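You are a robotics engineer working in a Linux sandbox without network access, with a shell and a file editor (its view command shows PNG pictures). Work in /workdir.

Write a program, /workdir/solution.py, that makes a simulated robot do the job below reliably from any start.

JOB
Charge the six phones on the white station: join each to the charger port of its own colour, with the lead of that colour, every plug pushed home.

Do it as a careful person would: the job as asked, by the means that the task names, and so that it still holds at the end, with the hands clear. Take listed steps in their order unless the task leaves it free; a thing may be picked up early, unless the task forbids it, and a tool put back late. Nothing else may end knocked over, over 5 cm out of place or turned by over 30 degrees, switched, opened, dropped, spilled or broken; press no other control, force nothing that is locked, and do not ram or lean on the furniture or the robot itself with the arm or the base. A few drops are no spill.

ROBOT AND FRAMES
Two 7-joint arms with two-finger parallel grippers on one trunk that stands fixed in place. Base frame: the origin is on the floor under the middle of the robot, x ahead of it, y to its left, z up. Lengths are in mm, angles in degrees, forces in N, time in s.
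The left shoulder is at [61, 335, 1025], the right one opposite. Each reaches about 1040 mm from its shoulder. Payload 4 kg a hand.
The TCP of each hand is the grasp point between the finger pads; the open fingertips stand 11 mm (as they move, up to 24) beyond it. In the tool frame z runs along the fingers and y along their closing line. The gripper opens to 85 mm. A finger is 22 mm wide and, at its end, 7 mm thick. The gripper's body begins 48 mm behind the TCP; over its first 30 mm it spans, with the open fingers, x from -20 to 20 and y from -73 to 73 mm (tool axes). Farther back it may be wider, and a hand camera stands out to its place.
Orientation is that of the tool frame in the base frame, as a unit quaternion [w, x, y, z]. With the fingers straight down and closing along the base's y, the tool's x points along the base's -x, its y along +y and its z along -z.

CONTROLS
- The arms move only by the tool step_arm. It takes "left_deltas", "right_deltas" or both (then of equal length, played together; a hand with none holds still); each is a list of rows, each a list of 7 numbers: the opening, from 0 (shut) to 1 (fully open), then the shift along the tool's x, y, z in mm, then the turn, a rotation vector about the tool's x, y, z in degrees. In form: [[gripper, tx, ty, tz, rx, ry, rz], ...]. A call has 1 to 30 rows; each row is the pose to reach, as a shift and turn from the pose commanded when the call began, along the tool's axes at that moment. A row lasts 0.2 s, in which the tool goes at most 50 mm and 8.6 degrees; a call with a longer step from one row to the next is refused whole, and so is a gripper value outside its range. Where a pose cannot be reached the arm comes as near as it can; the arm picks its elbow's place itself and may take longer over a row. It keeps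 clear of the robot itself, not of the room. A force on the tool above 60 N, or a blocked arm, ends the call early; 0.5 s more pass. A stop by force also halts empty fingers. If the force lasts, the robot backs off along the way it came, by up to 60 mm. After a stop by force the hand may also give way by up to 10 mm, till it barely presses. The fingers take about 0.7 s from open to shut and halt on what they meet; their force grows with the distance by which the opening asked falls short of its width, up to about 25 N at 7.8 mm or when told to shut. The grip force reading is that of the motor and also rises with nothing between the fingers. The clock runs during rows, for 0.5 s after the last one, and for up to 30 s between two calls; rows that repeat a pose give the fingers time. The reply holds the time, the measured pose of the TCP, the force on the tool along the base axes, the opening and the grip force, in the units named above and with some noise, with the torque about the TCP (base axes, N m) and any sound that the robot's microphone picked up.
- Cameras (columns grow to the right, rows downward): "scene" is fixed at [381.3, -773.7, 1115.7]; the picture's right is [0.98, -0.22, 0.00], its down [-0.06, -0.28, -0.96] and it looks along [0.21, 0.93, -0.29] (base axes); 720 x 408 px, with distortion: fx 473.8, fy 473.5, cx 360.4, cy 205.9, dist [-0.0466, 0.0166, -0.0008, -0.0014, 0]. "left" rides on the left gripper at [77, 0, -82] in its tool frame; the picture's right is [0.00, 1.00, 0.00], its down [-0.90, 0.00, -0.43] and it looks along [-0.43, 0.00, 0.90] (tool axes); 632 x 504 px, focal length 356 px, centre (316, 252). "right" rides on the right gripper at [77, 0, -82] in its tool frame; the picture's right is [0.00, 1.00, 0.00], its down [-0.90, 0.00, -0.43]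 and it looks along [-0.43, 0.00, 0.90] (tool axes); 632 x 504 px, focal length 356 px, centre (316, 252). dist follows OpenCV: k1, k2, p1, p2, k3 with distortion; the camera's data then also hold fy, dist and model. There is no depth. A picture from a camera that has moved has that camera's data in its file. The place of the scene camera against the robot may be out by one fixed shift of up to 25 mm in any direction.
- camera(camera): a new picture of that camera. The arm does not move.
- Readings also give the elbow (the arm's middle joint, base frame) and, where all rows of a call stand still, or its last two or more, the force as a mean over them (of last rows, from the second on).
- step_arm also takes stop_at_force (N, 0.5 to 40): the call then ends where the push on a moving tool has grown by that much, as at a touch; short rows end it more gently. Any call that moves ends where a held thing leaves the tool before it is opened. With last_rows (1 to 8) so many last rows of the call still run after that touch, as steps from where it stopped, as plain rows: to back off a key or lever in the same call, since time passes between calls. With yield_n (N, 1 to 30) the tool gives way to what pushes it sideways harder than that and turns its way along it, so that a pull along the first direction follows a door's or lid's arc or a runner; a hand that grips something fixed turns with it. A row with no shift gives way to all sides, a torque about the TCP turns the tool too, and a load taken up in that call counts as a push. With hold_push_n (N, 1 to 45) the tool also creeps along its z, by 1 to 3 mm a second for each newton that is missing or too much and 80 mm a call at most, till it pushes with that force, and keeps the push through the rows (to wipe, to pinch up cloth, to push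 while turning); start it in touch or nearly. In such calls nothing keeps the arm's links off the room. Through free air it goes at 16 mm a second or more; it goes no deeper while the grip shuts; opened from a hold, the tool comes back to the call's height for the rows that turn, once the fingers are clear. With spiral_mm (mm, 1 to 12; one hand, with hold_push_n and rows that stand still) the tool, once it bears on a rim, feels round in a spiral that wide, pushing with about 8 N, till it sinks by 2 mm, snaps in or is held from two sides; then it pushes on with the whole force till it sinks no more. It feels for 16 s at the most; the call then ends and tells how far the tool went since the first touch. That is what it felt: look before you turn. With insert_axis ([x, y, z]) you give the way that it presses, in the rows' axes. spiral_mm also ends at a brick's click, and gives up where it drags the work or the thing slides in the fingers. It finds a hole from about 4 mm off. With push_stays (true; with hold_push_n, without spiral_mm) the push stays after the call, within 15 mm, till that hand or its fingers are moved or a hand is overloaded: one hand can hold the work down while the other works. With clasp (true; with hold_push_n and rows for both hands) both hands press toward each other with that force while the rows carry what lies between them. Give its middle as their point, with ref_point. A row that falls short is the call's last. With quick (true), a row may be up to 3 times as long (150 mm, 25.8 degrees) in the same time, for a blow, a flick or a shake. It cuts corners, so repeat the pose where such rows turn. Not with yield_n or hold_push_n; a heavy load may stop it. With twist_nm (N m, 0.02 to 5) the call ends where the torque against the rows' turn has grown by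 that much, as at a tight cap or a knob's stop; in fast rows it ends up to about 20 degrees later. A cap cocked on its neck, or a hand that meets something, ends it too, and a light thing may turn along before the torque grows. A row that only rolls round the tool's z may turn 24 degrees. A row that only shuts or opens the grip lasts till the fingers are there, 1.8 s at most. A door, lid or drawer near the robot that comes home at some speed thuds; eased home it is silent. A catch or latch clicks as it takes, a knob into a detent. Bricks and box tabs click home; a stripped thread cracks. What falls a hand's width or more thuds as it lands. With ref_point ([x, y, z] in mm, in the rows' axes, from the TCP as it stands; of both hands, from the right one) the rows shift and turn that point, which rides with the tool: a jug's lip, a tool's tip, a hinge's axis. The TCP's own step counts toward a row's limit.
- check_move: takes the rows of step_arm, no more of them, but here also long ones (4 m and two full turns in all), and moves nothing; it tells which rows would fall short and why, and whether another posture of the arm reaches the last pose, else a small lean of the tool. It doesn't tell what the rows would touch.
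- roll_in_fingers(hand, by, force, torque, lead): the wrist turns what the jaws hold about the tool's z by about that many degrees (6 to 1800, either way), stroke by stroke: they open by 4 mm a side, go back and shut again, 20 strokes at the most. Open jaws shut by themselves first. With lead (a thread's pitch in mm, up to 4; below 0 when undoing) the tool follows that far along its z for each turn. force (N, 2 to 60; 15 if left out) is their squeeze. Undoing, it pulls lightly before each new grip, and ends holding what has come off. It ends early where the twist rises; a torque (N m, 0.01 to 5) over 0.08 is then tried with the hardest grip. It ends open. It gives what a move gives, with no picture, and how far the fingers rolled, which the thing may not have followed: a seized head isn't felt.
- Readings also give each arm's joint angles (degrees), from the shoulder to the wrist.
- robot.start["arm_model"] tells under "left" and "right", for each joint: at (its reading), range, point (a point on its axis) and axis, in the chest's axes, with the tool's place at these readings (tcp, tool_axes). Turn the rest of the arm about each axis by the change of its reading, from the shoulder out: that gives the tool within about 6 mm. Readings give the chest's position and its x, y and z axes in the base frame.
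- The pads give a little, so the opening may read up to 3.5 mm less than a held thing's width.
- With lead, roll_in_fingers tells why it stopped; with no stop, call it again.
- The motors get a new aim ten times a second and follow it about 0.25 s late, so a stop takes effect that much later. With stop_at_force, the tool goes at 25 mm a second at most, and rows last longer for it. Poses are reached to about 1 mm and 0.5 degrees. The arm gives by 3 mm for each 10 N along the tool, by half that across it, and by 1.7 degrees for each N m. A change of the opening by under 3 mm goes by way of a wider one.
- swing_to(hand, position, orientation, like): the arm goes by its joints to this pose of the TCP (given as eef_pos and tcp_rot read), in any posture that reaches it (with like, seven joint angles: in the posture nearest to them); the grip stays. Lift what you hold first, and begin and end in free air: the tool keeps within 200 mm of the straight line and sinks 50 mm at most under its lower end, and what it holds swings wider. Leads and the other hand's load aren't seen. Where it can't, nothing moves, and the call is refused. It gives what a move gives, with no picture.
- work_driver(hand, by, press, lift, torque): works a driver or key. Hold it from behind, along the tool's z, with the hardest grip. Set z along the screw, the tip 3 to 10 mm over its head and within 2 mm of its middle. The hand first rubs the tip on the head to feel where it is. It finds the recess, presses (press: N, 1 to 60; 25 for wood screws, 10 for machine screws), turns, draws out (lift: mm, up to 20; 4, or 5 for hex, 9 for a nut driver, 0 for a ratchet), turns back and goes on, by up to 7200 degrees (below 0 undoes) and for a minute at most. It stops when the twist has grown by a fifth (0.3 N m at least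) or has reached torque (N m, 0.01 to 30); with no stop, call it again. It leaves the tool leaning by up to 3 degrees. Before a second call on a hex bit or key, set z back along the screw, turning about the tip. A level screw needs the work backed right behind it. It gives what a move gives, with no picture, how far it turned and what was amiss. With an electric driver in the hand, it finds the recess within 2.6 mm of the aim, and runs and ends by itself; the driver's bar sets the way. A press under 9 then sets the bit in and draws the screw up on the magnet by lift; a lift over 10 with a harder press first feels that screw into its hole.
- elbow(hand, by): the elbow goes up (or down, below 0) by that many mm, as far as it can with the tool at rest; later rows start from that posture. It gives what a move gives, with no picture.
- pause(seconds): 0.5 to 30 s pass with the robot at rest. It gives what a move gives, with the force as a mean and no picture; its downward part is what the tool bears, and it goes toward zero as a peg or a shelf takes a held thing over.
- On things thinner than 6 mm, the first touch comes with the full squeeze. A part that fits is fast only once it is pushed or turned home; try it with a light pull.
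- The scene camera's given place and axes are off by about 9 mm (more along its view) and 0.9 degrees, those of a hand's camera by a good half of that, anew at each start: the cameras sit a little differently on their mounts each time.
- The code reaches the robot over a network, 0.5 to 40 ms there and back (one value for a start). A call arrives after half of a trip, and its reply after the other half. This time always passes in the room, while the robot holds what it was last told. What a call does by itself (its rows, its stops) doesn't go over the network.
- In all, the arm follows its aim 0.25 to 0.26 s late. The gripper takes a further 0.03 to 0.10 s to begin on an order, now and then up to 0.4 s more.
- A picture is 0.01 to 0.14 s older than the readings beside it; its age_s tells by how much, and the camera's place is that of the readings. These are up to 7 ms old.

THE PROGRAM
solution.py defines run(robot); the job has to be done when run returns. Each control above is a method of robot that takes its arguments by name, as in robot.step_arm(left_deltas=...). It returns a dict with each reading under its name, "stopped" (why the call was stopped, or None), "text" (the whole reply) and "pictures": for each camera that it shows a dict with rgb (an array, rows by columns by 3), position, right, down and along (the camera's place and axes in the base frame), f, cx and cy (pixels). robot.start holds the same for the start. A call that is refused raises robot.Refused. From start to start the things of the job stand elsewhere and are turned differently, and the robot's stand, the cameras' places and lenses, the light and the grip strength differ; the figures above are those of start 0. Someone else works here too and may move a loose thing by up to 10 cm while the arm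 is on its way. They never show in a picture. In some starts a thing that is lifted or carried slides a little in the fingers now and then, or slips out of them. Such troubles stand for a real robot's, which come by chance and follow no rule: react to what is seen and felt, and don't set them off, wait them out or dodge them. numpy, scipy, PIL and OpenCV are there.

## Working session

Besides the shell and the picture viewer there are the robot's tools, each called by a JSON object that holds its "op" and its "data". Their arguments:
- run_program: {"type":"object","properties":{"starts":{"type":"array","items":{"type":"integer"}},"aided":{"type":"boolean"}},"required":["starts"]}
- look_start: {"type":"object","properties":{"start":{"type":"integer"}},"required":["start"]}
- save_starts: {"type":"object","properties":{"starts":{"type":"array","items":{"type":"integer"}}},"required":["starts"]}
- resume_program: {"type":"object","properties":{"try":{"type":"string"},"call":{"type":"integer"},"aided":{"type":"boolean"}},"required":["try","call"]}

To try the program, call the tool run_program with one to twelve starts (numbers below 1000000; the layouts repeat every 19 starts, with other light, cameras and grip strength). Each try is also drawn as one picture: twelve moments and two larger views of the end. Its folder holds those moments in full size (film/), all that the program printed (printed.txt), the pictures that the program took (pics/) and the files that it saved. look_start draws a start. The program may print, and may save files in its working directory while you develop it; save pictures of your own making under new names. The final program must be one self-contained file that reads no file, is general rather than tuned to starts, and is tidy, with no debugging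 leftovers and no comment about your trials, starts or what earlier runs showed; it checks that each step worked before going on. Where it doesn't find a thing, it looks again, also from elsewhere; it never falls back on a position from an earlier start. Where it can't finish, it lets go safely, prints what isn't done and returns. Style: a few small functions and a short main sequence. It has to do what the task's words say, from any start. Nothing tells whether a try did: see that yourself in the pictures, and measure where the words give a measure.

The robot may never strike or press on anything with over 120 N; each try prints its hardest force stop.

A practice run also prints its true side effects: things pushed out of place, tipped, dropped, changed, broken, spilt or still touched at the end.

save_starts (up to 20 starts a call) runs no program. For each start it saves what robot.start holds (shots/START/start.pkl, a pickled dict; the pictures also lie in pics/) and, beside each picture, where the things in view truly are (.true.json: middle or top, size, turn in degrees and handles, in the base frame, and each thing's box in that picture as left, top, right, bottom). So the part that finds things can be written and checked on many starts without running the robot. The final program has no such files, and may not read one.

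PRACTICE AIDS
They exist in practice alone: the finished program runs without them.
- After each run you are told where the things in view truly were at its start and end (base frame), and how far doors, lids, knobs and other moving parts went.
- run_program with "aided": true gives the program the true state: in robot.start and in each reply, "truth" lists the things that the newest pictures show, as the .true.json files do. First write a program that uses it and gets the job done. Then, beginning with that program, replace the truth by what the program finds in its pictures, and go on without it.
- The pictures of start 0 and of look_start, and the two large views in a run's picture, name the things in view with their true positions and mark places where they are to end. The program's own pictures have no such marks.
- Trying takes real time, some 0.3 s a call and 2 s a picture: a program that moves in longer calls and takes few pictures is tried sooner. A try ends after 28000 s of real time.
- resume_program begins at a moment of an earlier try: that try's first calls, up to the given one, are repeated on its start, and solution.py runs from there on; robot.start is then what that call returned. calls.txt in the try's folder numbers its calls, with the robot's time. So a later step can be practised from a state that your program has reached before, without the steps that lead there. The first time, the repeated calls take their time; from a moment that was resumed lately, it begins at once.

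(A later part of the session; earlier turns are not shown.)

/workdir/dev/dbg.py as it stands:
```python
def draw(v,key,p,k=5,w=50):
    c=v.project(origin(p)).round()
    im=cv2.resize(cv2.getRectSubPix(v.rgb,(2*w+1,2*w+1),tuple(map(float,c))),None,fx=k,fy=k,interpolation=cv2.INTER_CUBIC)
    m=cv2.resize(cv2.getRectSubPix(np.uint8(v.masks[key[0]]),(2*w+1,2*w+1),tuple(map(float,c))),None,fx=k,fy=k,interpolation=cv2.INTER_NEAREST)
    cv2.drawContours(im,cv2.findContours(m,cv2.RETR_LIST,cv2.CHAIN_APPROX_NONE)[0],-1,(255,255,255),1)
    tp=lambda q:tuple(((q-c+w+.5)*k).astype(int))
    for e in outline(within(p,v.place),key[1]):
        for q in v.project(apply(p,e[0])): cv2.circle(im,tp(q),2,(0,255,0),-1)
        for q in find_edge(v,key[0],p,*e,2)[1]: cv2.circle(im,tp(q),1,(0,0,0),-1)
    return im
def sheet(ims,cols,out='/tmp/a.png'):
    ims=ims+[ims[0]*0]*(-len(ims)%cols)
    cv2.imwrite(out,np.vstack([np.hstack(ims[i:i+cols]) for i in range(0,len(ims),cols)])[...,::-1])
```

```bash
cd /workdir && cat dev/p2_arm.py && cat dev/build.sh dev/log.sh dev/p9_debug.py
```

```text
# ---------------------------------------------------------------- the arms

# A hand's frame lies at the TCP, with x away from its camera and z up the fingers.
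TOOL = frame(dip=180)
CAMERA = frame((-77, 0, 82), dip=64.5)
FINGERTIP, FINGER_WIDTH, FULL_OPENING = 23.7, 22.0, 85.0
# Heights above a finger's end, and its thickness there.
FINGER_PROFILE = [0, 20, 38, 47, 55, 70], [7, 9, 14, 28, 35, 43]
POSTURE = [-35, 30, -70, 90, -150, -88, -40]


class Arm:
    def __init__(self, robot, side):
        self.robot, self.side = robot, side
        self.outward = 1 if side == "left" else -1
        model = robot.start["arm_model"][side]
        shoulder, elbow, wrist = np.array(model["point"])[[1, 3, 5]]
        self.shoulder = shoulder + robot.start["chest position"]
        self.span = np.linalg.norm(elbow - shoulder) + np.linalg.norm(wrist - elbow)
        self.wrist = np.linalg.norm(wrist - model["tcp"]) * UP
        self.rest = frame((400, 420 * self.outward, 1060), dip=-10)
        self.mount = np.eye(4)
        self.opening = 24.0
        self.read(robot.start)

    def read(self, reply):
        w, x, y, z = reply[self.side + "_tcp_rot"]
        tool = frame(reply[self.side + "_eef_pos"])
        tool[:3, :3] = Rotation.from_quat([x, y, z, w]).as_matrix()
        self.pose = tool @ TOOL
        self.width = reply[self.side + "_width"]
        self.joints = np.array(reply[self.side + "_joint angles"])
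        return reply

    def take_posture(self):
        """Swings into the posture in which the hand can turn far to both sides."""
        for pose in (frame((430, 300 * self.outward, 1080)), frame((480, 360 * self.outward, 1120)), self.pose):
            x, y, z, w = Rotation.from_matrix((pose @ TOOL)[:3, :3]).as_quat().tolist()
            with contextlib.suppress(self.robot.Refused):
                self.read(self.robot.swing_to(hand=self.side, position=origin(pose).tolist(),
                                              orientation=[w, x, y, z], like=POSTURE))
                print('posture', self.joints)  # debug
                if self.joints[1] > 0 > self.joints[5]:
                    break
        self.go(self.rest)

    def coordinates(self, pose):
        """Place and angles, with the yaw counted within the wrist's range."""
        yaw, dip, roll = angles(pose)
        middle = -35 * self.outward
        return np.r_[origin(pose), (yaw - middle + 180) % 360 + middle - 180, dip, roll]

    def path(self, goals, step, turn):
        poses, here = [], self.coordinates(self.pose)
        for goal in map(self.coordinates, goals):
            count = max(np.linalg.norm(goal[:3] - here[:3]) / step, np.linalg.norm(goal[3:] - here[3:]) / turn)
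            poses += [frame(c[:3], *c[3:]) for c in np.linspace(here, goal, int(count) + 2)[1:]]
            here = goal
        return poses

    def rows(self, poses):
        changes = [between(self.pose @ TOOL, pose @ TOOL) for pose in poses]
        rows = [np.r_[self.opening / FULL_OPENING, origin(change),
                      Rotation.from_matrix(change[:3, :3]).as_rotvec(degrees=True)].tolist() for change in changes]
        return {self.side + "_deltas": rows}

    def step(self, poses, **options):
        return self.read(self.robot.step_arm(**self.rows(poses), **options))

    def go(self, *goals, step=30.0, **options):
        """Moves through the goals; tells whether it got to the last."""
        poses = self.path(goals, step, 6) + [goals[-1]]
        stopped = any(self.step(poses[k:k + 28], **options)["stopped"] for k in range(0, len(poses), 28))
        return not stopped and np.abs(self.coordinates(self.pose) - self.coordinates(goals[-1])).max() < 5

    def grip(self, opening):
        self.opening = opening
        self.step([self.pose] * 3)

    def spans(self, *poses):
        return all(np.linalg.norm(apply(pose, self.wrist) - self.shoulder) < self.span - 12 for pose in poses)

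    def reaches(self, *goals):
        if not self.spans(*goals):
            return False
        return "fall short" not in self.robot.check_move(**self.rows(self.path(goals, 250, 45)))["text"]

    def look(self):
        return View(self.robot.camera(camera=self.side)["pictures"][self.side], self.mount)


def facing(target, distance, yaw=0.0, lean=0.0, roll=0.0):
    """The hand's pose in which its camera looks at the target from that far."""
    return frame(target, yaw, -lean, roll) @ frame(dip=angles(CAMERA)[1]) @ frame((-distance, 0, 0)) @ np.linalg.inv(CAMERA)


def raised(pose, by):
    return frame(by * UP) @ pose


def fingers(opening, length=69):
    """Points that fill the last part of both fingers, in the hand's frame."""
    x, outward, height, side = np.mgrid[-0.5:0.5:7j, 0:1:5j, 0:length + 1:3, -1:1:2j].reshape(4, -1)
    y = side * (opening / 2 + outward * np.interp(height, *FINGER_PROFILE))
    return np.column_stack([x * FINGER_WIDTH, y, height - FINGERTIP])
cd /workdir; cat dev/p1_vision.py dev/p2_arm.py dev/p3_task.py > solution.py
[ "$1" = final ] || cat dev/p9_debug.py >> solution.py
python3 -c "import solution"
#!/bin/sh
# log.sh RUN START
sed -e "s/'stopped in row 3 ([a-z]* hand): it sank and bears again, or is held from two sides'/SANK/; s/'the [a-z]* tool went since the first touch: /went /; s/the force on the tool changed by as much as was asked.*got/FORCE/; s/ step_arm//; s/[][(),']//g; s/  */ /g; s/\.0 / /g" /workdir/runs/$(printf %03d $1)_start$2/printed.txt | cut -c1-190


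# ======== development logging ========
import pickle, time as _time
np.set_printoptions(precision=2, suppress=True, linewidth=200)
_D = {'n': 0, 'truth': {}, 't': 0, 'calls': 0, 'key': None}
class _Spy:
    def __init__(s, robot): s._r = robot; s.start = robot.start; s.Refused = robot.Refused
    def __getattr__(s, name):
        def call(**kw):
            r = getattr(s._r, name)(**kw)
            _D['calls'] += 1; _D['t'] = r.get('t', _D['t']); _D['last'] = r
            if name == 'camera' and 'truth' in r: _D['truth'] = {t['name']: t for t in r['truth']}
            extra = [l[:170] for l in r['text'].split('\n') if not l.startswith(('t:', 'left_', 'right_', 'chest', 'taken', 'every row', 'left joints', 'right joints'))]
            extra = [l.replace('; the commanded pose is now the measured one', '') for l in extra]
            if extra: print('   #', _D['calls'], _D['t'], name, extra)
            for h in ('left', 'right'):
                if np.linalg.norm(r.get(h + '_force', 0)) > 4 and 'spiral_mm' not in kw: print('   #', _D['calls'], 'force', h, r[h + '_force'], r[h + '_eef_pos'])
            return r
        return call
def _tr(key):
    t = _D['truth'].get(f'{key[1]} {key[0]} plug')
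    return t and (t['centre'], (t['yaw'] + 270) % 360 - 180, 90 - t.get('tilt', 0))
_look = Arm.look
def _look2(self):
    v = _look(self); _D['n'] += 1; v.n = _D['n']
    pic = dict(_D['last']['pictures'][self.side]); pic['rgb'] = cv2.imencode('.png', pic['rgb'])[1]
    pickle.dump(dict(pic=pic, mount=self.mount, hand=self.pose, side=self.side, width=self.width, truth=_D['truth'], key=_D['key'], call=_D['calls']), open(f'v{v.n:03d}.pkl', 'wb'))
    return v
Arm.look = _look2
_mp = measure_plug
def measure_plug(views, key, *a):
    s, p = _mp(views, key, *a)
    if key == _D['key'] and (len(views) > 2 or s < 0.8) or key != _D['key'] and s > 0.72: print('  measure', [v.n for v in views], key, round(s, 2), None if p is None else np.r_[origin(p), angles(p)].round(1), _tr(key) or '')
    return s, p
def _wrap(name):
    f = getattr(Job, name)
    def g(self, *a, **k):
        if a and isinstance(a[0], tuple): _D['key'] = a[0]
        print(f'[{_D["calls"]} t={_D["t"]} v={_D["n"]}]', name, *[x for x in a if isinstance(x, (tuple, str))])
        try: return f(self, *a, **k)
        finally: pickle.dump(dict(ports=self.ports, station=self.station, mounts={a.side: a.mount for a in self.arms}, seated=self.seated, in_port=self.in_port, last_seen=self.last_seen, first=self.arms[0].side), open(f'job{_D["calls"]:04d}.pkl', 'wb'))
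    setattr(Job, name, g)
for _n in ('survey', 'plug_in', 'recover'): _wrap(_n)
_run = run
def run(robot):
    t = _time.time()
    try: _run(_Spy(robot))
    finally: print('real', round(_time.time() - t), 'sim', _D['t'], 'pics', _D['n'])
```

```bash
cd /workdir && cat dev/p3_task.py
```

```text
# ---------------------------------------------------------------- the job

TRAVEL_HEIGHT, CARRY_HEIGHT, STANDOFF = 125.0, 78.0, 32.0
# From a held plug's middle to the tip of the other one when the lead hangs or trails.
LEAD_REACH = 330.0
# While one plug goes in, the other stays as it lies if it is about this far along the station from that port.
EASY_SPAN = 160.0

Grasp = collections.namedtuple("Grasp", "cost hand opening shift firm")


def partner(key):
    return key[0], "small" if key[1] == "large" else "large"


class Job:
    """Plugs and ports are named by (colour, kind)."""

    def __init__(self, robot):
        self.arms = [Arm(robot, "right"), Arm(robot, "left")]
        self.ports, self.station, self.mat = {}, None, None
        self.last_seen, self.seated, self.in_port = {}, set(), set()
        self.failures, self.misses = collections.Counter(), collections.Counter()
        self.held = None

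    # ------------------------------------------------------------ moving and looking

    @property
    def arm(self):
        return self.arms[0]

    def use(self, arm):
        """Makes this the working arm; the other one goes to rest."""
        if arm is not self.arm:
            self.travel(self.arm.rest)
            self.arms.reverse()
        return arm

    def aloft(self, pose, height=TRAVEL_HEIGHT):
        return pose if self.mat is None else raised(pose, max(0, self.mat + height - pose[2, 3]))

    def move(self, *goals, **options):
        if not self.arm.go(*goals, **options):
            raise Setback("the hand was stopped on its way")

    def travel(self, goal):
        self.move(self.aloft(self.arm.pose), self.aloft(goal), goal)

    def look_from(self, poses, arms=None):
        """A view from the first of these poses that is in reach."""
        for pose, arm in itertools.product(poses, arms or self.arms):
            if arm.spans(pose) and self.use(arm).reaches(pose):
                self.travel(pose)
                return arm.look()
        return None

    def overview(self, along):
        return self.look_from([facing(apply(self.station, [-75, along, 0]), 280, lean=lean) for lean in (-5, 5)])

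    # ------------------------------------------------------------ the station

    def survey(self):
        """Finds all ports, and with them how the hand cameras sit."""
        views = []
        for arm in list(self.arms):
            views += [self.look_from([frame((490, y * arm.outward, 960), dip=-20)], [arm]) for y in (240, 80)]
        self.ports = rough_ports(views)
        self.station = station_frame(self.ports)
        for arm in list(self.arms):
            target = apply(self.station, [10, 125 * arm.outward, 45])
            for yaw, lean, roll in ((40, 25, 0), (0, 15, 28), (0, 35, 0), (0, 0, 0), (0, 15, -28), (-40, 25, 0)):
                views.append(self.look_from([facing(target, 210, yaw * k, 35 + (lean - 35) * k, roll * k)
                                             for k in (1, 0.8, 0.6, 0.4)], [arm]))
        views = [view for view in views if view]
        self.ports = rough_ports(views)
        error = adjust(sight_ports(views, self.ports), self.ports, [arm.mount for arm in self.arms])
        self.station = station_frame(self.ports)
        self.mat = self.station[2, 3]
        print('survey', len(views), len(self.ports), error, origin(self.station), angles(self.station))  # debug

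    def along(self, pose):
        return within(self.station, origin(pose))[1]

    def home(self, key):
        """A plug's pose when it is pushed home."""
        return frame(self.ports[key], angles(self.station)[0]) @ frame((-BODY[key[1]][0] / 2, 0, 0))

    def before_port(self, key, gap):
        return self.home(key) @ frame((-SHELL[key[1]] - gap, 0, 0))

    def clashes(self, key, points):
        """Whether any of the points is in the station, a phone or a plug (other than this one) in its port."""
        for other in self.ports:
            (x, y, z), half = within(self.home(other), points).T, BODY[other[1]] / 2 + 1
            solid = (x > half[0] - 2) & (np.abs(y) < 100) & (z < 18)
            if other != key and other in self.in_port:
                solid |= (np.abs(z) < half[2]) & (x > -half[0] - 9) & (np.abs(y) < np.where(x > -half[0], half[1], 3.5))
            if solid.any():
                return True
        return False

    # ------------------------------------------------------------ the loose plugs

    def may_lie(self, place):
        return -220 < within(self.station, place)[0] < -6

    def note_plugs(self, view):
        for key in set(self.ports) - self.in_port:
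            for score, pose in spot_plugs(view, key, self.mat, self.may_lie)[:1]:
                if score > 0.74:
                    self.last_seen[key] = pose

    def whereabouts(self, key):
        return self.home(key) if key in self.in_port else self.last_seen.get(key, self.home(key))

    def identify(self, key, views, near):
        """The plug's pose if it is what the views show near that place."""
        score, pose = measure_plug(views, key, near)
        if score < 0.55 or any(distance(origin(pose), origin(self.home(other))) < 12 for other in self.in_port):
            return None
        if partner(key) not in self.in_port:
            rival, other = measure_plug(views, partner(key), origin(pose), 10)
            if rival > score:
                return None
        return pose if self.may_lie(origin(pose)) else None

    def search(self, key):
        """A loose plug's pose, and an overview and a closer view that show it."""
        first = self.along(self.whereabouts(key))
        for along in [first] + sorted(range(-360, 361, 180), key=lambda y: abs(y - first)):
            view = self.overview(along)
            if not view:
                continue
            self.note_plugs(view)
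            for _, rough in spot_plugs(view, key, self.mat, self.may_lie)[:3]:
                yaw = angles(rough)[0]
                side = 1 if (yaw > 0) == (abs(yaw) > 75) else -1
                close = self.look_from([facing(origin(rough), 200, side * turn, 15) for turn in (35, -35, 0)])
                pose = self.identify(key, [view, close], origin(rough)) if close else None
                if pose is not None:
                    self.last_seen[key] = pose
                    return pose, [view, close]
        raise Setback("it is nowhere to be seen")

    def span(self, key):
        """How far along the station the lead's other plug lies from this one's port."""
        return self.along(self.whereabouts(partner(key))) - self.along(self.home(key))

    def urgency(self, key):
        """Orders the work so that no finished loop covers a loose plug or a free charger port."""
        here, there = self.along(self.home(key)), self.along(self.home(partner(key)))
        others = [other for other in set(self.ports) - self.seated if other[0] != key[0]]
        blocks = key[1] == "small" and any(
            other[1] == "large" and abs(self.along(self.home(other)) - here) < 20 for other in others)
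        sleeves = [self.along(self.whereabouts(other) @ frame((-25, 0, 0))) for other in others]
        covers = any(abs(sleeve - (here + there) / 2) < abs(here - there) / 2 + 30 for sleeve in sleeves)
        return (self.failures[key] // 4, blocks, partner(key) not in self.seated, covers,
                abs(abs(self.span(key)) - EASY_SPAN))

    # ------------------------------------------------------------ planning

    def mat_spots(self):
        return apply(self.station, np.mgrid[-140:-44:5, -310:311:5, 0:1].reshape(3, -1).T)

    def lay_out(self, key, plug, view):
        """Plug poses that lift a lead until it hangs untwisted, then trail its other plug onto a clear spot."""
        side = np.sign(self.span(key))
        onward, yaw = -side * self.station[:3, 1], angles(self.station)[0] - 90 * side
        spots = self.mat_spots()
        spots = spots[np.abs((self.ports[key] - spots) @ onward - 220) < 45]
        room = clearance(view, key[0], spots + np.multiply.outer([-20, 0, 35], onward)[:, None]).min(0)
        spot = spots[np.argmax(room - 0.05 * within(self.station, spots)[:, 0] - 0.02 * spots @ onward)]
        print('  lay out at', spot, room.max())  # debug
        top = frame(spot + 20 * onward + (LEAD_REACH + 25) * UP, yaw, -25)
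        turning = frame((origin(plug) + origin(top)) / 2 + 40 * UP, (angles(plug)[0] + yaw) / 2, -25)
        arc = [frame(spot - 18 * onward + LEAD_REACH * (np.sin(a) * onward + np.cos(a) * UP), yaw, -25)
               for a in np.radians([14, 30, 46, 62, 75])]
        return [turning] + [top] * 8 + arc

    def routes(self, key, plug, view):
        """Ways to carry a plug to the front of its port, the best first; the empty one only moves it nearer."""
        goal = self.before_port(key, STANDOFF)
        direct = [self.aloft(plug, CARRY_HEIGHT), self.aloft(goal, CARRY_HEIGHT), goal]
        folded = distance(origin(plug), origin(self.whereabouts(partner(key)))) < EASY_SPAN
        if folded and abs(self.span(key)) > EASY_SPAN + 45:
            yield direct[:1] + self.lay_out(key, plug, view) + direct[1:]
        yield direct
        yield []

    def grasps(self, key, plug, views):
        """Ways to grip a plug that keep the hand off solid things, those with the least in their way first."""
        size, options = BODY[key[1]], []
        yaw, dip, roll = angles(plug)
        on_side, roll = abs(abs(roll) - 90) < 45, (roll + 45) % 90 - 45
        follows = {0} if abs(roll) < 7 else {0, roll / 2, np.clip(roll, -30, 30)}
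        for lean, shift, gap, follow in itertools.product((7, 15, 25, 35, -10), (0, -5, -13, -24, 10), (8, 5), follows):
            tips = apply(frame(dip=-lean), fingers(0, 0))
            place = (size[0] / 2 - 2 - tips[:, 0].max() + shift, 0, -size[2] / 2 - 1 - tips[:, 2].min())
            hand = frame(origin(plug), yaw, np.clip(dip, -25, 40), follow) @ frame(place, dip=-lean)
            lacking = max(0, self.mat + 0.7 - apply(hand, fingers(size[1] + gap, 0))[:, 2].min())
            hand = hand @ frame(lacking / hand[2, 2] * UP)
            if self.clashes(key, apply(hand, np.vstack([fingers(size[1] + gap), apply(CAMERA, 20 * CORNERS)]))):
                continue
            swept = apply(hand, np.vstack([fingers(size[1] + gap, 36), fingers(size[1] + 4, 6)]))
            firm = lean > 0 and -5 <= shift <= 0 and not on_side
            cost = (cable_count(views, swept) / 3 + 0.2 * abs(lean) + 0.5 * abs(shift) - gap + 0.5 * abs(roll - follow)
                    + 0.5 * lacking ** 2 + 15 * (not firm) + 12 * self.misses[key, shift])
            options.append(Grasp(cost, hand, size[1] + gap, shift, firm))
        return sorted(options, key=lambda grasp: grasp.cost)

    def plan(self, key, plug, routes, views=()):
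        """The best grasp and route that an arm reaches; that arm becomes the working one."""
        grasps = self.grasps(key, plug, views)
        for route in routes:
            ends = [self.before_port(key, -SHELL[key[1]] - 8)] if route else []
            ways = [[self.aloft(grasp.hand), grasp.hand] + [pose @ between(plug, grasp.hand) for pose in route + ends]
                    for grasp in grasps]
            options = {arm: [(grasp, way) for grasp, way in zip(grasps, ways) if arm.spans(*way)] for arm in self.arms}
            able = [arm for arm in self.arms if options[arm]]
            for arm in sorted(able, key=lambda arm: options[arm][0][0].cost + 2 * (arm is not self.arm)):
                for grasp, way in options[arm][:20]:
                    if self.use(arm).reaches(*way):
                        return grasp, route
        raise Setback("no hand reaches it")

    # ------------------------------------------------------------ handling a plug

    def hover(self, grasp):
        self.arm.opening = grasp.opening
        above = grasp.hand @ frame(60 * UP)
        if distance(origin(self.arm.pose), origin(above)) > 50:
            self.travel(above)
        else:
            self.move(above, step=15)

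    def grip(self, key, plug, grasp):
        """Lowers the hand round a plug and shuts it; tells whether it holds the plug by its sides."""
        self.hover(grasp)
        self.arm.go(grasp.hand, step=4, stop_at_force=5)
        short = within(grasp.hand, origin(self.arm.pose))[2]
        if short < BODY[key[1]][2] - 1:
            self.arm.grip(0)
        print('  grip', self.arm.side, grasp[2:], round(grasp.cost), angles(between(plug, grasp.hand)).round(), 'short', short.round(1), self.arm.width)  # debug
        square = abs(self.arm.width - BODY[key[1]][1]) < 1.6 and short < 4
        self.misses[key, grasp.shift] += not square
        if self.arm.opening or self.arm.width < 1.5:
            raise Setback("the fingers missed it")
        held = between(self.arm.pose, plug)
        _, dip, roll = angles(held)
        self.held = frame(origin(held) * [1, 0, 1], 0, dip, (roll + 90) % 180 - 90)
        return square and grasp.firm

    def hand_for(self, *poses):
        return [pose @ np.linalg.inv(self.held) for pose in poses]

    def fetch(self, key):
        """Picks a loose plug up and brings it to the front of its port."""
        plug, views = self.search(key)
        routes = list(self.routes(key, plug, views[0]))
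        self.hover(self.plan(key, plug, routes)[0])
        views.append(self.arm.look())
        _, plug = measure_plug(views, key, origin(plug), 12)
        if plug is None or overlap(views[-1], key, plug[None]) < 0.5:
            raise Setback("it is no longer where it was")
        grasp, route = self.plan(key, plug, routes, views)
        good = self.grip(key, plug, grasp)
        self.move(self.arm.pose @ frame(20 * UP), step=5, stop_at_force=6)
        if not (good and route):
            raise Setback("it can't be plugged in from how it lay")
        *way, goal = self.hand_for(*route)
        self.move(*way, step=20)
        self.move(goal, step=5, stop_at_force=8)
        self.held = self.held @ check_hold(self.arm.look(), key, self.arm.pose @ self.held)
        for gap in (12, 3):
            self.move(*self.hand_for(self.before_port(key, gap)), step=5, stop_at_force=8)

    def push(self, key):
        """Pushes the held plug into its port; tells whether it snapped, and how far it then stands out."""
        inward = between(self.arm.pose @ TOOL, self.station)[:3, 0].tolist()
        reply = self.arm.step([self.arm.pose] * 3, hold_push_n=20, spiral_mm=4, insert_axis=inward)
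        return "snap" in (reply.get("heard") or ""), -within(self.home(key), origin(self.arm.pose @ self.held))[0]

    def let_go(self, key):
        self.arm.grip(BODY[key[1]][1] + 7)
        self.held = None
        clear = self.arm.pose @ frame(30 * UP)
        self.arm.go(clear, self.aloft(clear), step=15)

    def set_down(self, key):
        """Lays the held plug as flat as the hand can on a clear spot nearby."""
        arm, (_, dip, roll) = self.arm, angles(self.held)
        here, yaw = origin(arm.pose @ self.held), angles(arm.pose)[0]
        arm.go(self.aloft(frame(origin(arm.pose), yaw), CARRY_HEIGHT + FINGERTIP), step=15)
        spots = self.mat_spots()
        strain = np.maximum(distance(spots, origin(self.whereabouts(partner(key)))) - 240, 0)
        merit = (np.minimum(clearance(arm.look(), key[0], spots), 30) - 0.1 * distance(spots, here)
                 - 0.05 * distance(spots, self.ports[key]) - 0.5 * strain)
        for spot, share, tilt in itertools.product((spots[merit.argmax()], here), (1, 0.5), (roll, -roll, 0)):
            hand = frame(spot, share * yaw, 0, -np.clip(tilt, -42, 42)) @ frame(dip=-np.clip(dip, 0, 35))
            hand = hand @ frame(-origin(self.held))
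            lowest = apply(hand, np.vstack([fingers(BODY[key[1]][1] + 7), apply(self.held, CORNERS * BODY[key[1]] / 2)]))
            hand = raised(hand, self.mat + 1 - lowest[:, 2].min())
            if arm.reaches(raised(hand, CARRY_HEIGHT), hand):
                print('  set down at', spot, merit.max())  # debug
                if arm.go(raised(hand, CARRY_HEIGHT), raised(hand, 30), step=15):
                    arm.go(hand, step=5, stop_at_force=4)
                return

    def inspect(self, key):
        """How far a plug stands out of its port; None, and no longer in_port, if it isn't there."""
        view = self.look_from([facing(origin(self.home(key)), 170, lean=lean) for lean in (5, 15, 25)])
        gap = standing_out(view, key, self.home(key)) if view else 0
        print('  inspect', key, gap)  # debug
        if gap is None:
            self.in_port.discard(key)
        return gap

    def plug_in(self, key):
        gap = self.inspect(key) if key in self.in_port else None
        if gap is None:
            self.fetch(key)
        else:
            plug = self.home(key) @ frame((-gap, 0, 0))
            self.grip(key, plug, self.plan(key, plug, [[plug]])[0])
        snapped, out = self.push(key)
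        print('  pushed', snapped, out.round(1))  # debug
        if gap is None and not snapped and out > SHELL[key[1]] - 2:
            self.arm.go(*self.hand_for(self.before_port(key, STANDOFF)), step=8)
            raise Setback("it didn't find its port")
        self.in_port.add(key)
        self.last_seen.pop(key, None)
        self.let_go(key)
        if not (snapped or gap is not None and out < 1.5):
            raise Setback("it didn't snap home")
        self.seated.add(key)

    def recover(self, key):
        """Leaves the hand empty and above everything after a setback."""
        self.failures[key] += 1
        if self.held is not None and key not in self.in_port:
            if self.arm.width > 1.5:
                self.set_down(key)
            self.last_seen[key] = self.arm.pose @ self.held
        self.let_go(key)


def run(robot):
    job = Job(robot)
    for arm in job.arms:
        arm.take_posture()
    job.survey()
    for along in (-180, 180):
        job.note_plugs(job.overview(along))
    while True:
        todo = [key for key in job.ports if key not in job.seated and job.failures[key] < 4]
        if not todo:
            break
        key = min(todo, key=job.urgency)
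        try:
            job.plug_in(key)
        except Setback as trouble:
            print('SETBACK', key, trouble)
            job.recover(key)
    for key in sorted(job.seated, key=lambda key: job.along(job.home(key))):
        job.inspect(key)
    job.overview(0)
    job.travel(job.arm.rest)
```

```bash
cd /workdir && ls runs && sh dev/log.sh 10 1 | tail -30; cat dev/load.py; cat dev/show.py
```

```text
002_start0
003_start0
004_start0
005_start0
006_start0
007_start0
008_start0
008_start11
008_start2
010_start0
010_start1
010_start11
010_start2
010_start8
4 t=25 v=0 survey
real 88 sim 63.1 pics 10
Traceback most recent call last:
 File "<frozen runpy>" line 203 in _run_module_as_main
 File "<frozen runpy>" line 88 in _run_code
 got = runpy.run_path"solution.py""run"Robot
 File "solution.py" line 947 in run
 try: _run_Spyrobot
 ~~~~^^^^^^^^^^^^^
 File "solution.py" line 883 in run
 job.survey
 ~~~~~~~~~~^^
 File "solution.py" line 940 in g
 try: return fself *a **k
 ~^^^^^^^^^^^^^^^
 File "solution.py" line 604 in survey
 views.appendself.look_fromfacingtarget 210 yaw * k 35 + lean - 35 * k roll * k
 ~~~~~~~~~~~~~~^^^^^^^^^^^^^^^^^^^^^^^^^^^^^^^^^^^^^^^^^^^^^^^^^^^^^^^^^^^^^^
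 for k in 1 0.8 0.6 0.4 arm
 ^^^^^^^^^^^^^^^^^^^^^^^^^^^^^^^^^^^^
 File "solution.py" line 585 in look_from
 self.travelpose
 ~~~~~~~~~~~^^^^^^
 File "solution.py" line 579 in travel
 self.moveself.aloftself.arm.pose self.aloftgoal goal
 ~~~~~~~~~^^^^^^^^^^^^^^^^^^^^^^^^^^^^^^^^^^^^^^^^^^^^^^^^^^^
 File "solution.py" line 576 in move
 raise Setback"the hand was stopped on its way"
<run_path>.Setback: the hand was stopped on its way
import sys,pickle,glob
exec(open('/workdir/dev/p1_vision.py').read()); exec(open('/workdir/dev/p2_arm.py').read()); exec(open('/workdir/dev/dbg.py').read())
np.set_printoptions(precision=2, suppress=True, linewidth=200)
def rundir(run):
    r,s=run.split('/'); return glob.glob(f'/workdir/runs/{int(r):03d}_start{s}')[0]
def V(run,n):
    d=pickle.load(open(f'{rundir(run)}/v{n:03d}.pkl','rb')); d['pic']['rgb']=cv2.imdecode(d['pic']['rgb'],1)
    v=View(d['pic'],d['mount']); v.d=d; v.n=n; return v
def J(run): return pickle.load(open(sorted(glob.glob(rundir(run)+'/job*.pkl'))[0],'rb'))
def TR(v,key):
    t=v.d['truth'].get(f'{key[1]} {key[0]} plug')
    return t and frame(t['centre'],t['yaw']+90,90-t.get('tilt',0))
def P(p): return np.r_[origin(p),angles(p)].round(1)
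exec(open('/workdir/dev/p3_task.py').read())
def JOB(run,n=0):
    class R: start=pickle.load(open('/workdir/shots/0/start.pkl','rb'))
    j=Job(R); d=pickle.load(open(sorted(glob.glob(rundir(run)+'/job*.pkl'))[n],'rb'))
    j.ports=d['ports']; j.station=d['station']; j.mat=j.station[2,3]; j.seated=set(d['seated']); j.in_port=set(d.get('in_port',d['seated'])); j.last_seen=d['last_seen']; return j
import sys,pickle,numpy as np,cv2,glob
# show.py run cols scale n n:crop ...
r,*st=sys.argv[1].split('/'); run=glob.glob(f'/workdir/runs/{int(r):03d}_*'+('start'+st[0] if st else ''))[0]; cols=int(sys.argv[2]); sc=float(sys.argv[3]); ims=[]
for a in sys.argv[4:]:
    n,*c=a.split(':'); d=pickle.load(open(f'{run}/v{int(n):03d}.pkl','rb'))
    im=cv2.imdecode(d['pic']['rgb'],1)[...,::-1]
    if c: c=[int(x) for x in c[0].split(',')]; im=im[c[1]:c[3],c[0]:c[2]]
    im=cv2.resize(im,None,fx=sc,fy=sc,interpolation=cv2.INTER_CUBIC if sc>1 else cv2.INTER_AREA)
    cv2.putText(im,n+d['side'][0],(3,14),0,.5,(0,255,255),1); ims.append(im)
h=max(i.shape[0] for i in ims); w=max(i.shape[1] for i in ims)
o=np.zeros(((len(ims)+cols-1)//cols*h,cols*w,3),np.uint8)
for k,i in enumerate(ims): o[k//cols*h:k//cols*h+i.shape[0],k%cols*w:k%cols*w+i.shape[1]]=i
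cv2.imwrite('/tmp/a.png',o)
```

```bash
cd /workdir && sh dev/log.sh 10 2 | grep -v check_move | cut -c1-170
```

```text
posture -48.1 23.2 -76.5 89.5 -157.1 -85.3 -29.6
posture -49. 23.2 -77. 89.9 -157.4 -84.8 -28.8
4 t=26.8 v=0 survey
survey 16 12 0.11286180995480477 639.88 -92.63 767.68 0.39 0. 0. 
60 t=88.4 v=18 plug_in red small
 measure 19 20 red large 0.77 609.5 -20.1 765.3 99.3 -13.5 27.6 564 -19 772 90 0
 measure 19 20 21 red small 0.87 604.3 -20.8 772.4 89.9 1.2 -1.6 604 -22 771 90 0
 grip left np.float6420.5 0 True -6 -0. -7. 2. short -0.1 12.6
SETBACK red small it cant be plugged in from how it lay
79 t=124.4 v=21 recover red small
 set down at 594.34 -12.93 767.68 18.92004713305579
86 t=133.2 v=22 plug_in red small
 measure 23 24 red large 0.79 598.2 -11.2 767.4 93.7 -1.9 28.2 564 -19 772 91 0
 measure 23 24 25 red small 0.88 594. -11.9 772.7 92.8 0.3 0.7 594 -14 771 92 0
 # 99 force left 2.9 -1.5 2.7 593.8 -17.2 794.4
 grip left np.float6420.5 0 True -6 0. -7. -1. short 1.4 12.2
SETBACK red small it cant be plugged in from how it lay
100 t=161.1 v=25 recover red small
 set down at 594.27 -2.93 767.68 19.5821846228385
 # 105 166.6 "stopped in row 7 left hand: FORCE"
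107 t=170.1 v=26 plug_in red small
 measure 27 28 red large 0.78 595.2 -4.6 772.9 94.7 -1.1 34.9 565 -19 772 93 0
 measure 27 28 29 red small 0.87 594.2 -2.6 773. 93.6 2. -1.9 595 -4 771 94 0
 grip left np.float6420.5 0 True -6 -0. -7. 2. short 0.9 12.4
SETBACK red small it cant be plugged in from how it lay
131 t=198 v=29 recover red small
 set down at 594.21 7.07 767.68 17.224072686078305
 # 136 203.5 "stopped in row 7 left hand: FORCE"
138 t=206.9 v=30 plug_in red small
 measure 31 32 red large 0.78 596.1 4.8 772. 96.9 -1.3 29.3 566 -19 772 94 0
 measure 31 32 33 red small 0.88 594.3 7. 773.1 96. 1.1 -1. 595 5 771 96 0
 grip left np.float6420.5 0 True -6 -0. -7. 1. short -0.6 12.4
SETBACK red small it cant be plugged in from how it lay
172 t=234.9 v=33 recover red small
 set down at 594.24 2.07 767.68 19.813553607549505
179 t=243.7 v=34 plug_in yellow small
 measure 35 36 yellow large 0.8 535.7 -234.7 766.6 92.1 -3.5 105.6 494 -233 772 90 0
 lay out at 560.39 -168.17 767.68 23.330308632237116
 measure 35 36 37 yellow small 0.91 534.2 -234.3 771.9 91.2 -1.5 3.6 534 -236 771 90 0
 grip right np.float6420.5 0 True -3 0. -7. -4. short 0.3 12.2
 hold -0.3 -3 0.8
 # 202 305.6 went 6.9 -1.4 1.3 heard: snap SANK
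 pushed True -0.8
204 t=308.4 v=38 plug_in yellow large
 measure 39 40 41 yellow large 0.95 568.4 -171.9 773.4 -90.4 0.2 -0.6 568 -172 772 -91 0
 grip right np.float6424 0 True -6 -0. -7. 1. short -0.2 16.0
 hold -0.6 0 1.2
 # 224 344.3 went 8.2 0.2 1.4 heard: snap SANK
 pushed True 0.2
226 t=347.7 v=42 plug_in purple large
 measure 43 44 purple small 0.79 562.6 -233.2 778.3 92.2 -2.5 3.9 606 -235 771 90 0
 measure 43 44 45 purple large 0.91 566.2 -232. 771.8 90.7 -0.2 0.3 566 -232 772 90 0
 grip right np.float6424 0 True -5 0. -7. -0. short -0.3 15.9
 hold 0 -1 1.2
 # 246 386.1 went 7.9 0.5 1.1 heard: snap SANK
 pushed True -0.4
248 t=389.3 v=46 plug_in purple small
 measure 47 48 49 purple small 0.88 600.3 -228.1 771.8 47.1 -0. -3.6 599 -229 771 47 0
 grip right np.float6420.5 0 True -4 -0. -7. 4. short 0 12.5
 hold -0.4 3 -0.1
 # 268 421.4 went 6.8 0.6 1.2 heard: snap SANK
 pushed True -0.9
270 t=424.4 v=50 plug_in orange large
 measure 51 52 53 orange large 0.9 493.3 -19.5 771.8 90.2 0.2 -3.7 
 grip right np.float6424 0 True -1 -0. -7. 4. short -0 15.8
 hold 1.1 2 1.1
 # 290 476.9 went 4.3 0 -1.0
 pushed False 1.8
SETBACK orange large it didnt snap home
292 t=480.3 v=54 recover orange large
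294 t=482.9 v=54 plug_in orange large
 inspect orange large 2.5249999999999733
 grip right np.float6424 0 True -7 -0. -7. 0. short 0.1 16.6
 # 302 497.5 went 4 -0.6 1 heard: snap SANK
 pushed True -0.5
304 t=500.9 v=55 plug_in orange small
 measure 56 57 58 orange small 0.93 531.2 -37.8 771.9 90.8 -1.6 5.1 
 grip right np.float6420.5 0 True -3 1. -7. -5. short 0.4 12.7
 hold -0.5 -6 0.2
 # 324 535.4 went 7.1 0.5 1.4 heard: snap SANK
 pushed True -0.8
326 t=538.2 v=59 plug_in red large
 measure 60 61 red large 0.8 594.1 -1.5 773.6 107.5 -12.9 38.8 556 -7 772 102 0
 measure 60 61 red small 0.84 594.2 1.8 771.9 94.7 7.1 -34.7 594 0 771 100 0
 measure 62 63 red large 0.76 599.6 3.6 763.6 107.1 -11.7 33.7 556 -7 772 102 0
 measure 62 63 red small 0.86 595.5 2.7 769.9 92.5 9.5 -30. 594 0 771 100 0
 measure 64 65 red large 0.74 595.1 -1.4 773.3 111.5 -20.9 47.2 556 -7 772 102 0
 measure 64 65 red small 0.76 594.8 1.2 772.2 77.4 24.7 80.4 594 0 771 100 0
 measure 64 66 red large 0.66 596.5 -1.9 770.5 114.7 -27.1 43.2 556 -7 772 102 0
 measure 64 66 red small 0.77 595.9 0.2 771.8 95.2 -3.1 40.3 594 0 771 100 0
SETBACK red large it is nowhere to be seen
358 t=586.6 v=69 recover red large
360 t=589.1 v=69 plug_in red large
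 measure 70 71 red large 0.78 595.9 -0.1 771.4 96.2 1.2 41.5 556 -7 772 102 0
 measure 70 71 red small 0.84 594.2 2.1 772.3 103.4 -9.4 144.1 594 0 771 100 0
 measure 72 73 red large 0.76 596.1 0.2 770.1 106.5 -9.5 31.6 556 -7 772 102 0
 measure 72 73 red small 0.86 595.1 2.5 770.5 91.5 11.1 -29.1 594 0 771 100 0
 measure 74 75 red large 0.74 595.6 -1.5 772.7 113.1 -24.1 46.8 556 -7 772 102 0
 measure 74 75 red small 0.76 594.6 1.9 771.3 99.6 0.7 -18.2 594 0 771 100 0
 measure 74 76 red large 0.66 596.8 -1.8 770.1 116.5 -29.5 43.2 556 -7 772 102 0
SETBACK red large it is nowhere to be seen
392 t=638.3 v=79 recover red large
394 t=641.1 v=79 plug_in red large
 measure 80 81 red large 0.79 595.5 -0.9 770.3 119.9 -30.5 32.2 556 -7 772 102 0
 measure 80 81 red small 0.84 594.4 1.9 771.4 94.5 8.1 -36.1 594 0 771 100 0
 measure 82 83 red large 0.77 599. 2.9 764.5 108.2 -12.1 32.1 556 -7 772 102 0
 measure 82 83 red small 0.88 596. 3. 769. 92.2 10.3 -29.6 594 0 771 100 0
 measure 84 85 red large 0.75 594.7 -1.7 774.2 112.2 -23.4 47.1 556 -7 772 102 0
 measure 84 85 red small 0.75 595.2 0.7 772.8 88.1 13.1 66.9 594 0 771 100 0
 measure 84 85 86 red large 0.7 592.6 -3.5 777.5 103.5 -9.3 53. 556 -7 772 102 0
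 grip left np.float6424 10 False 21 -10. 1. -83. short -0 2.7
SETBACK red large it cant be plugged in from how it lay
421 t=692.1 v=86 recover red large
 set down at 594.27 -2.93 767.68 24.432315573988504
428 t=702.9 v=87 plug_in pink large
 lay out at 513.03 181.52 767.68 40.0
 measure 88 89 90 pink large 0.9 490.9 194.1 773.4 90. 0.7 -2. 491 193 772 90 0
 grip left np.float6424 0 True -6 -0. -7. 2. short -0.3 16.0
 hold -1.9 1 -2.1
 # 450 765.1 went 7.9 -0.1 1.2 heard: snap SANK
 pushed True -1.3
452 t=768.4 v=91 plug_in red large
 measure 92 93 red large 0.57 553.8 -3. 766.4 10. 68.5 -0.1 556 -7 772 103 0
 measure 94 95 red large 0.58 555.4 -2.3 763.7 0.3 69.1 -6.9 556 -7 772 103 0
 measure 96 97 red large 0.51 552.9 -5.8 767.9 -39.4 69.4 -48.4 556 -7 772 103 0
SETBACK red large it is nowhere to be seen
482 t=812.1 v=100 recover red large
484 t=814.9 v=100 plug_in blue small
 measure 101 102 blue large 0.79 607.5 194.2 766.1 101.4 -12.1 31.4 564 191 772 100 0
 lay out at 553.02 181.79 767.68 40.0
 measure 101 102 103 blue small 0.84 603.1 193.1 772.6 94.5 -2.4 146.9 603 191 771 93 0
 grip left np.float6420.5 -5 True 15 8. 13. -146. short 0.8 12.2
 # 515 860.8 left hand out of reach approached as far as the arm can: row 6 row 6: joint 5 6 at its end 1 is at the shoulder; short by 2 mm and 6 degrees
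real 2046 sim 860.8 pics 103
Traceback most recent call last:
 File "<frozen runpy>" line 203 in _run_module_as_main
 File "<frozen runpy>" line 88 in _run_code
 got = runpy.run_path"solution.py""run"Robot
 File "solution.py" line 947 in run
 try: _run_Spyrobot
 ~~~~^^^^^^^^^^^^^
 File "solution.py" line 892 in run
 job.plug_inkey
 ~~~~~~~~~~~^^^^^
 File "solution.py" line 940 in g
 try: return fself *a **k
 ~^^^^^^^^^^^^^^^
 File "solution.py" line 853 in plug_in
 self.fetchkey
 ~~~~~~~~~~^^^^^
 File "solution.py" line 803 in fetch
 self.move*way step=20
 ~~~~~~~~~^^^^^^^^^^^^^^^
 File "solution.py" line 575 in move
 if not self.arm.go*goals **options:
 ~~~~~~~~~~~^^^^^^^^^^^^^^^^^^^
 File "solution.py" line 498 in go
 stopped = anyself.stepposesk:k + 28 **options"stopped" for k in range0 lenposes 28
 File "solution.py" line 498 in <genexpr>
 stopped = anyself.stepposesk:k + 28 **options"stopped" for k in range0 lenposes 28
 ~~~~~~~~~^^^^^^^^^^^^^^^^^^^^^^^^^^^^
 File "solution.py" line 493 in step
 return self.readself.robot.step_arm**self.rowsposes **options
 ~~~~~~~~~~~~~~~~~~~^^^^^^^^^^^^^^^^^^^^^^^^^^^^^^^
 File "solution.py" line 910 in call
 r = getattrs._r name**kw
 return self._answer
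 ~~~~~~~~~~~~^^
 raise Refusedgot"refused"
Refused: row 1 steps farther than a row can; nothing moved
```

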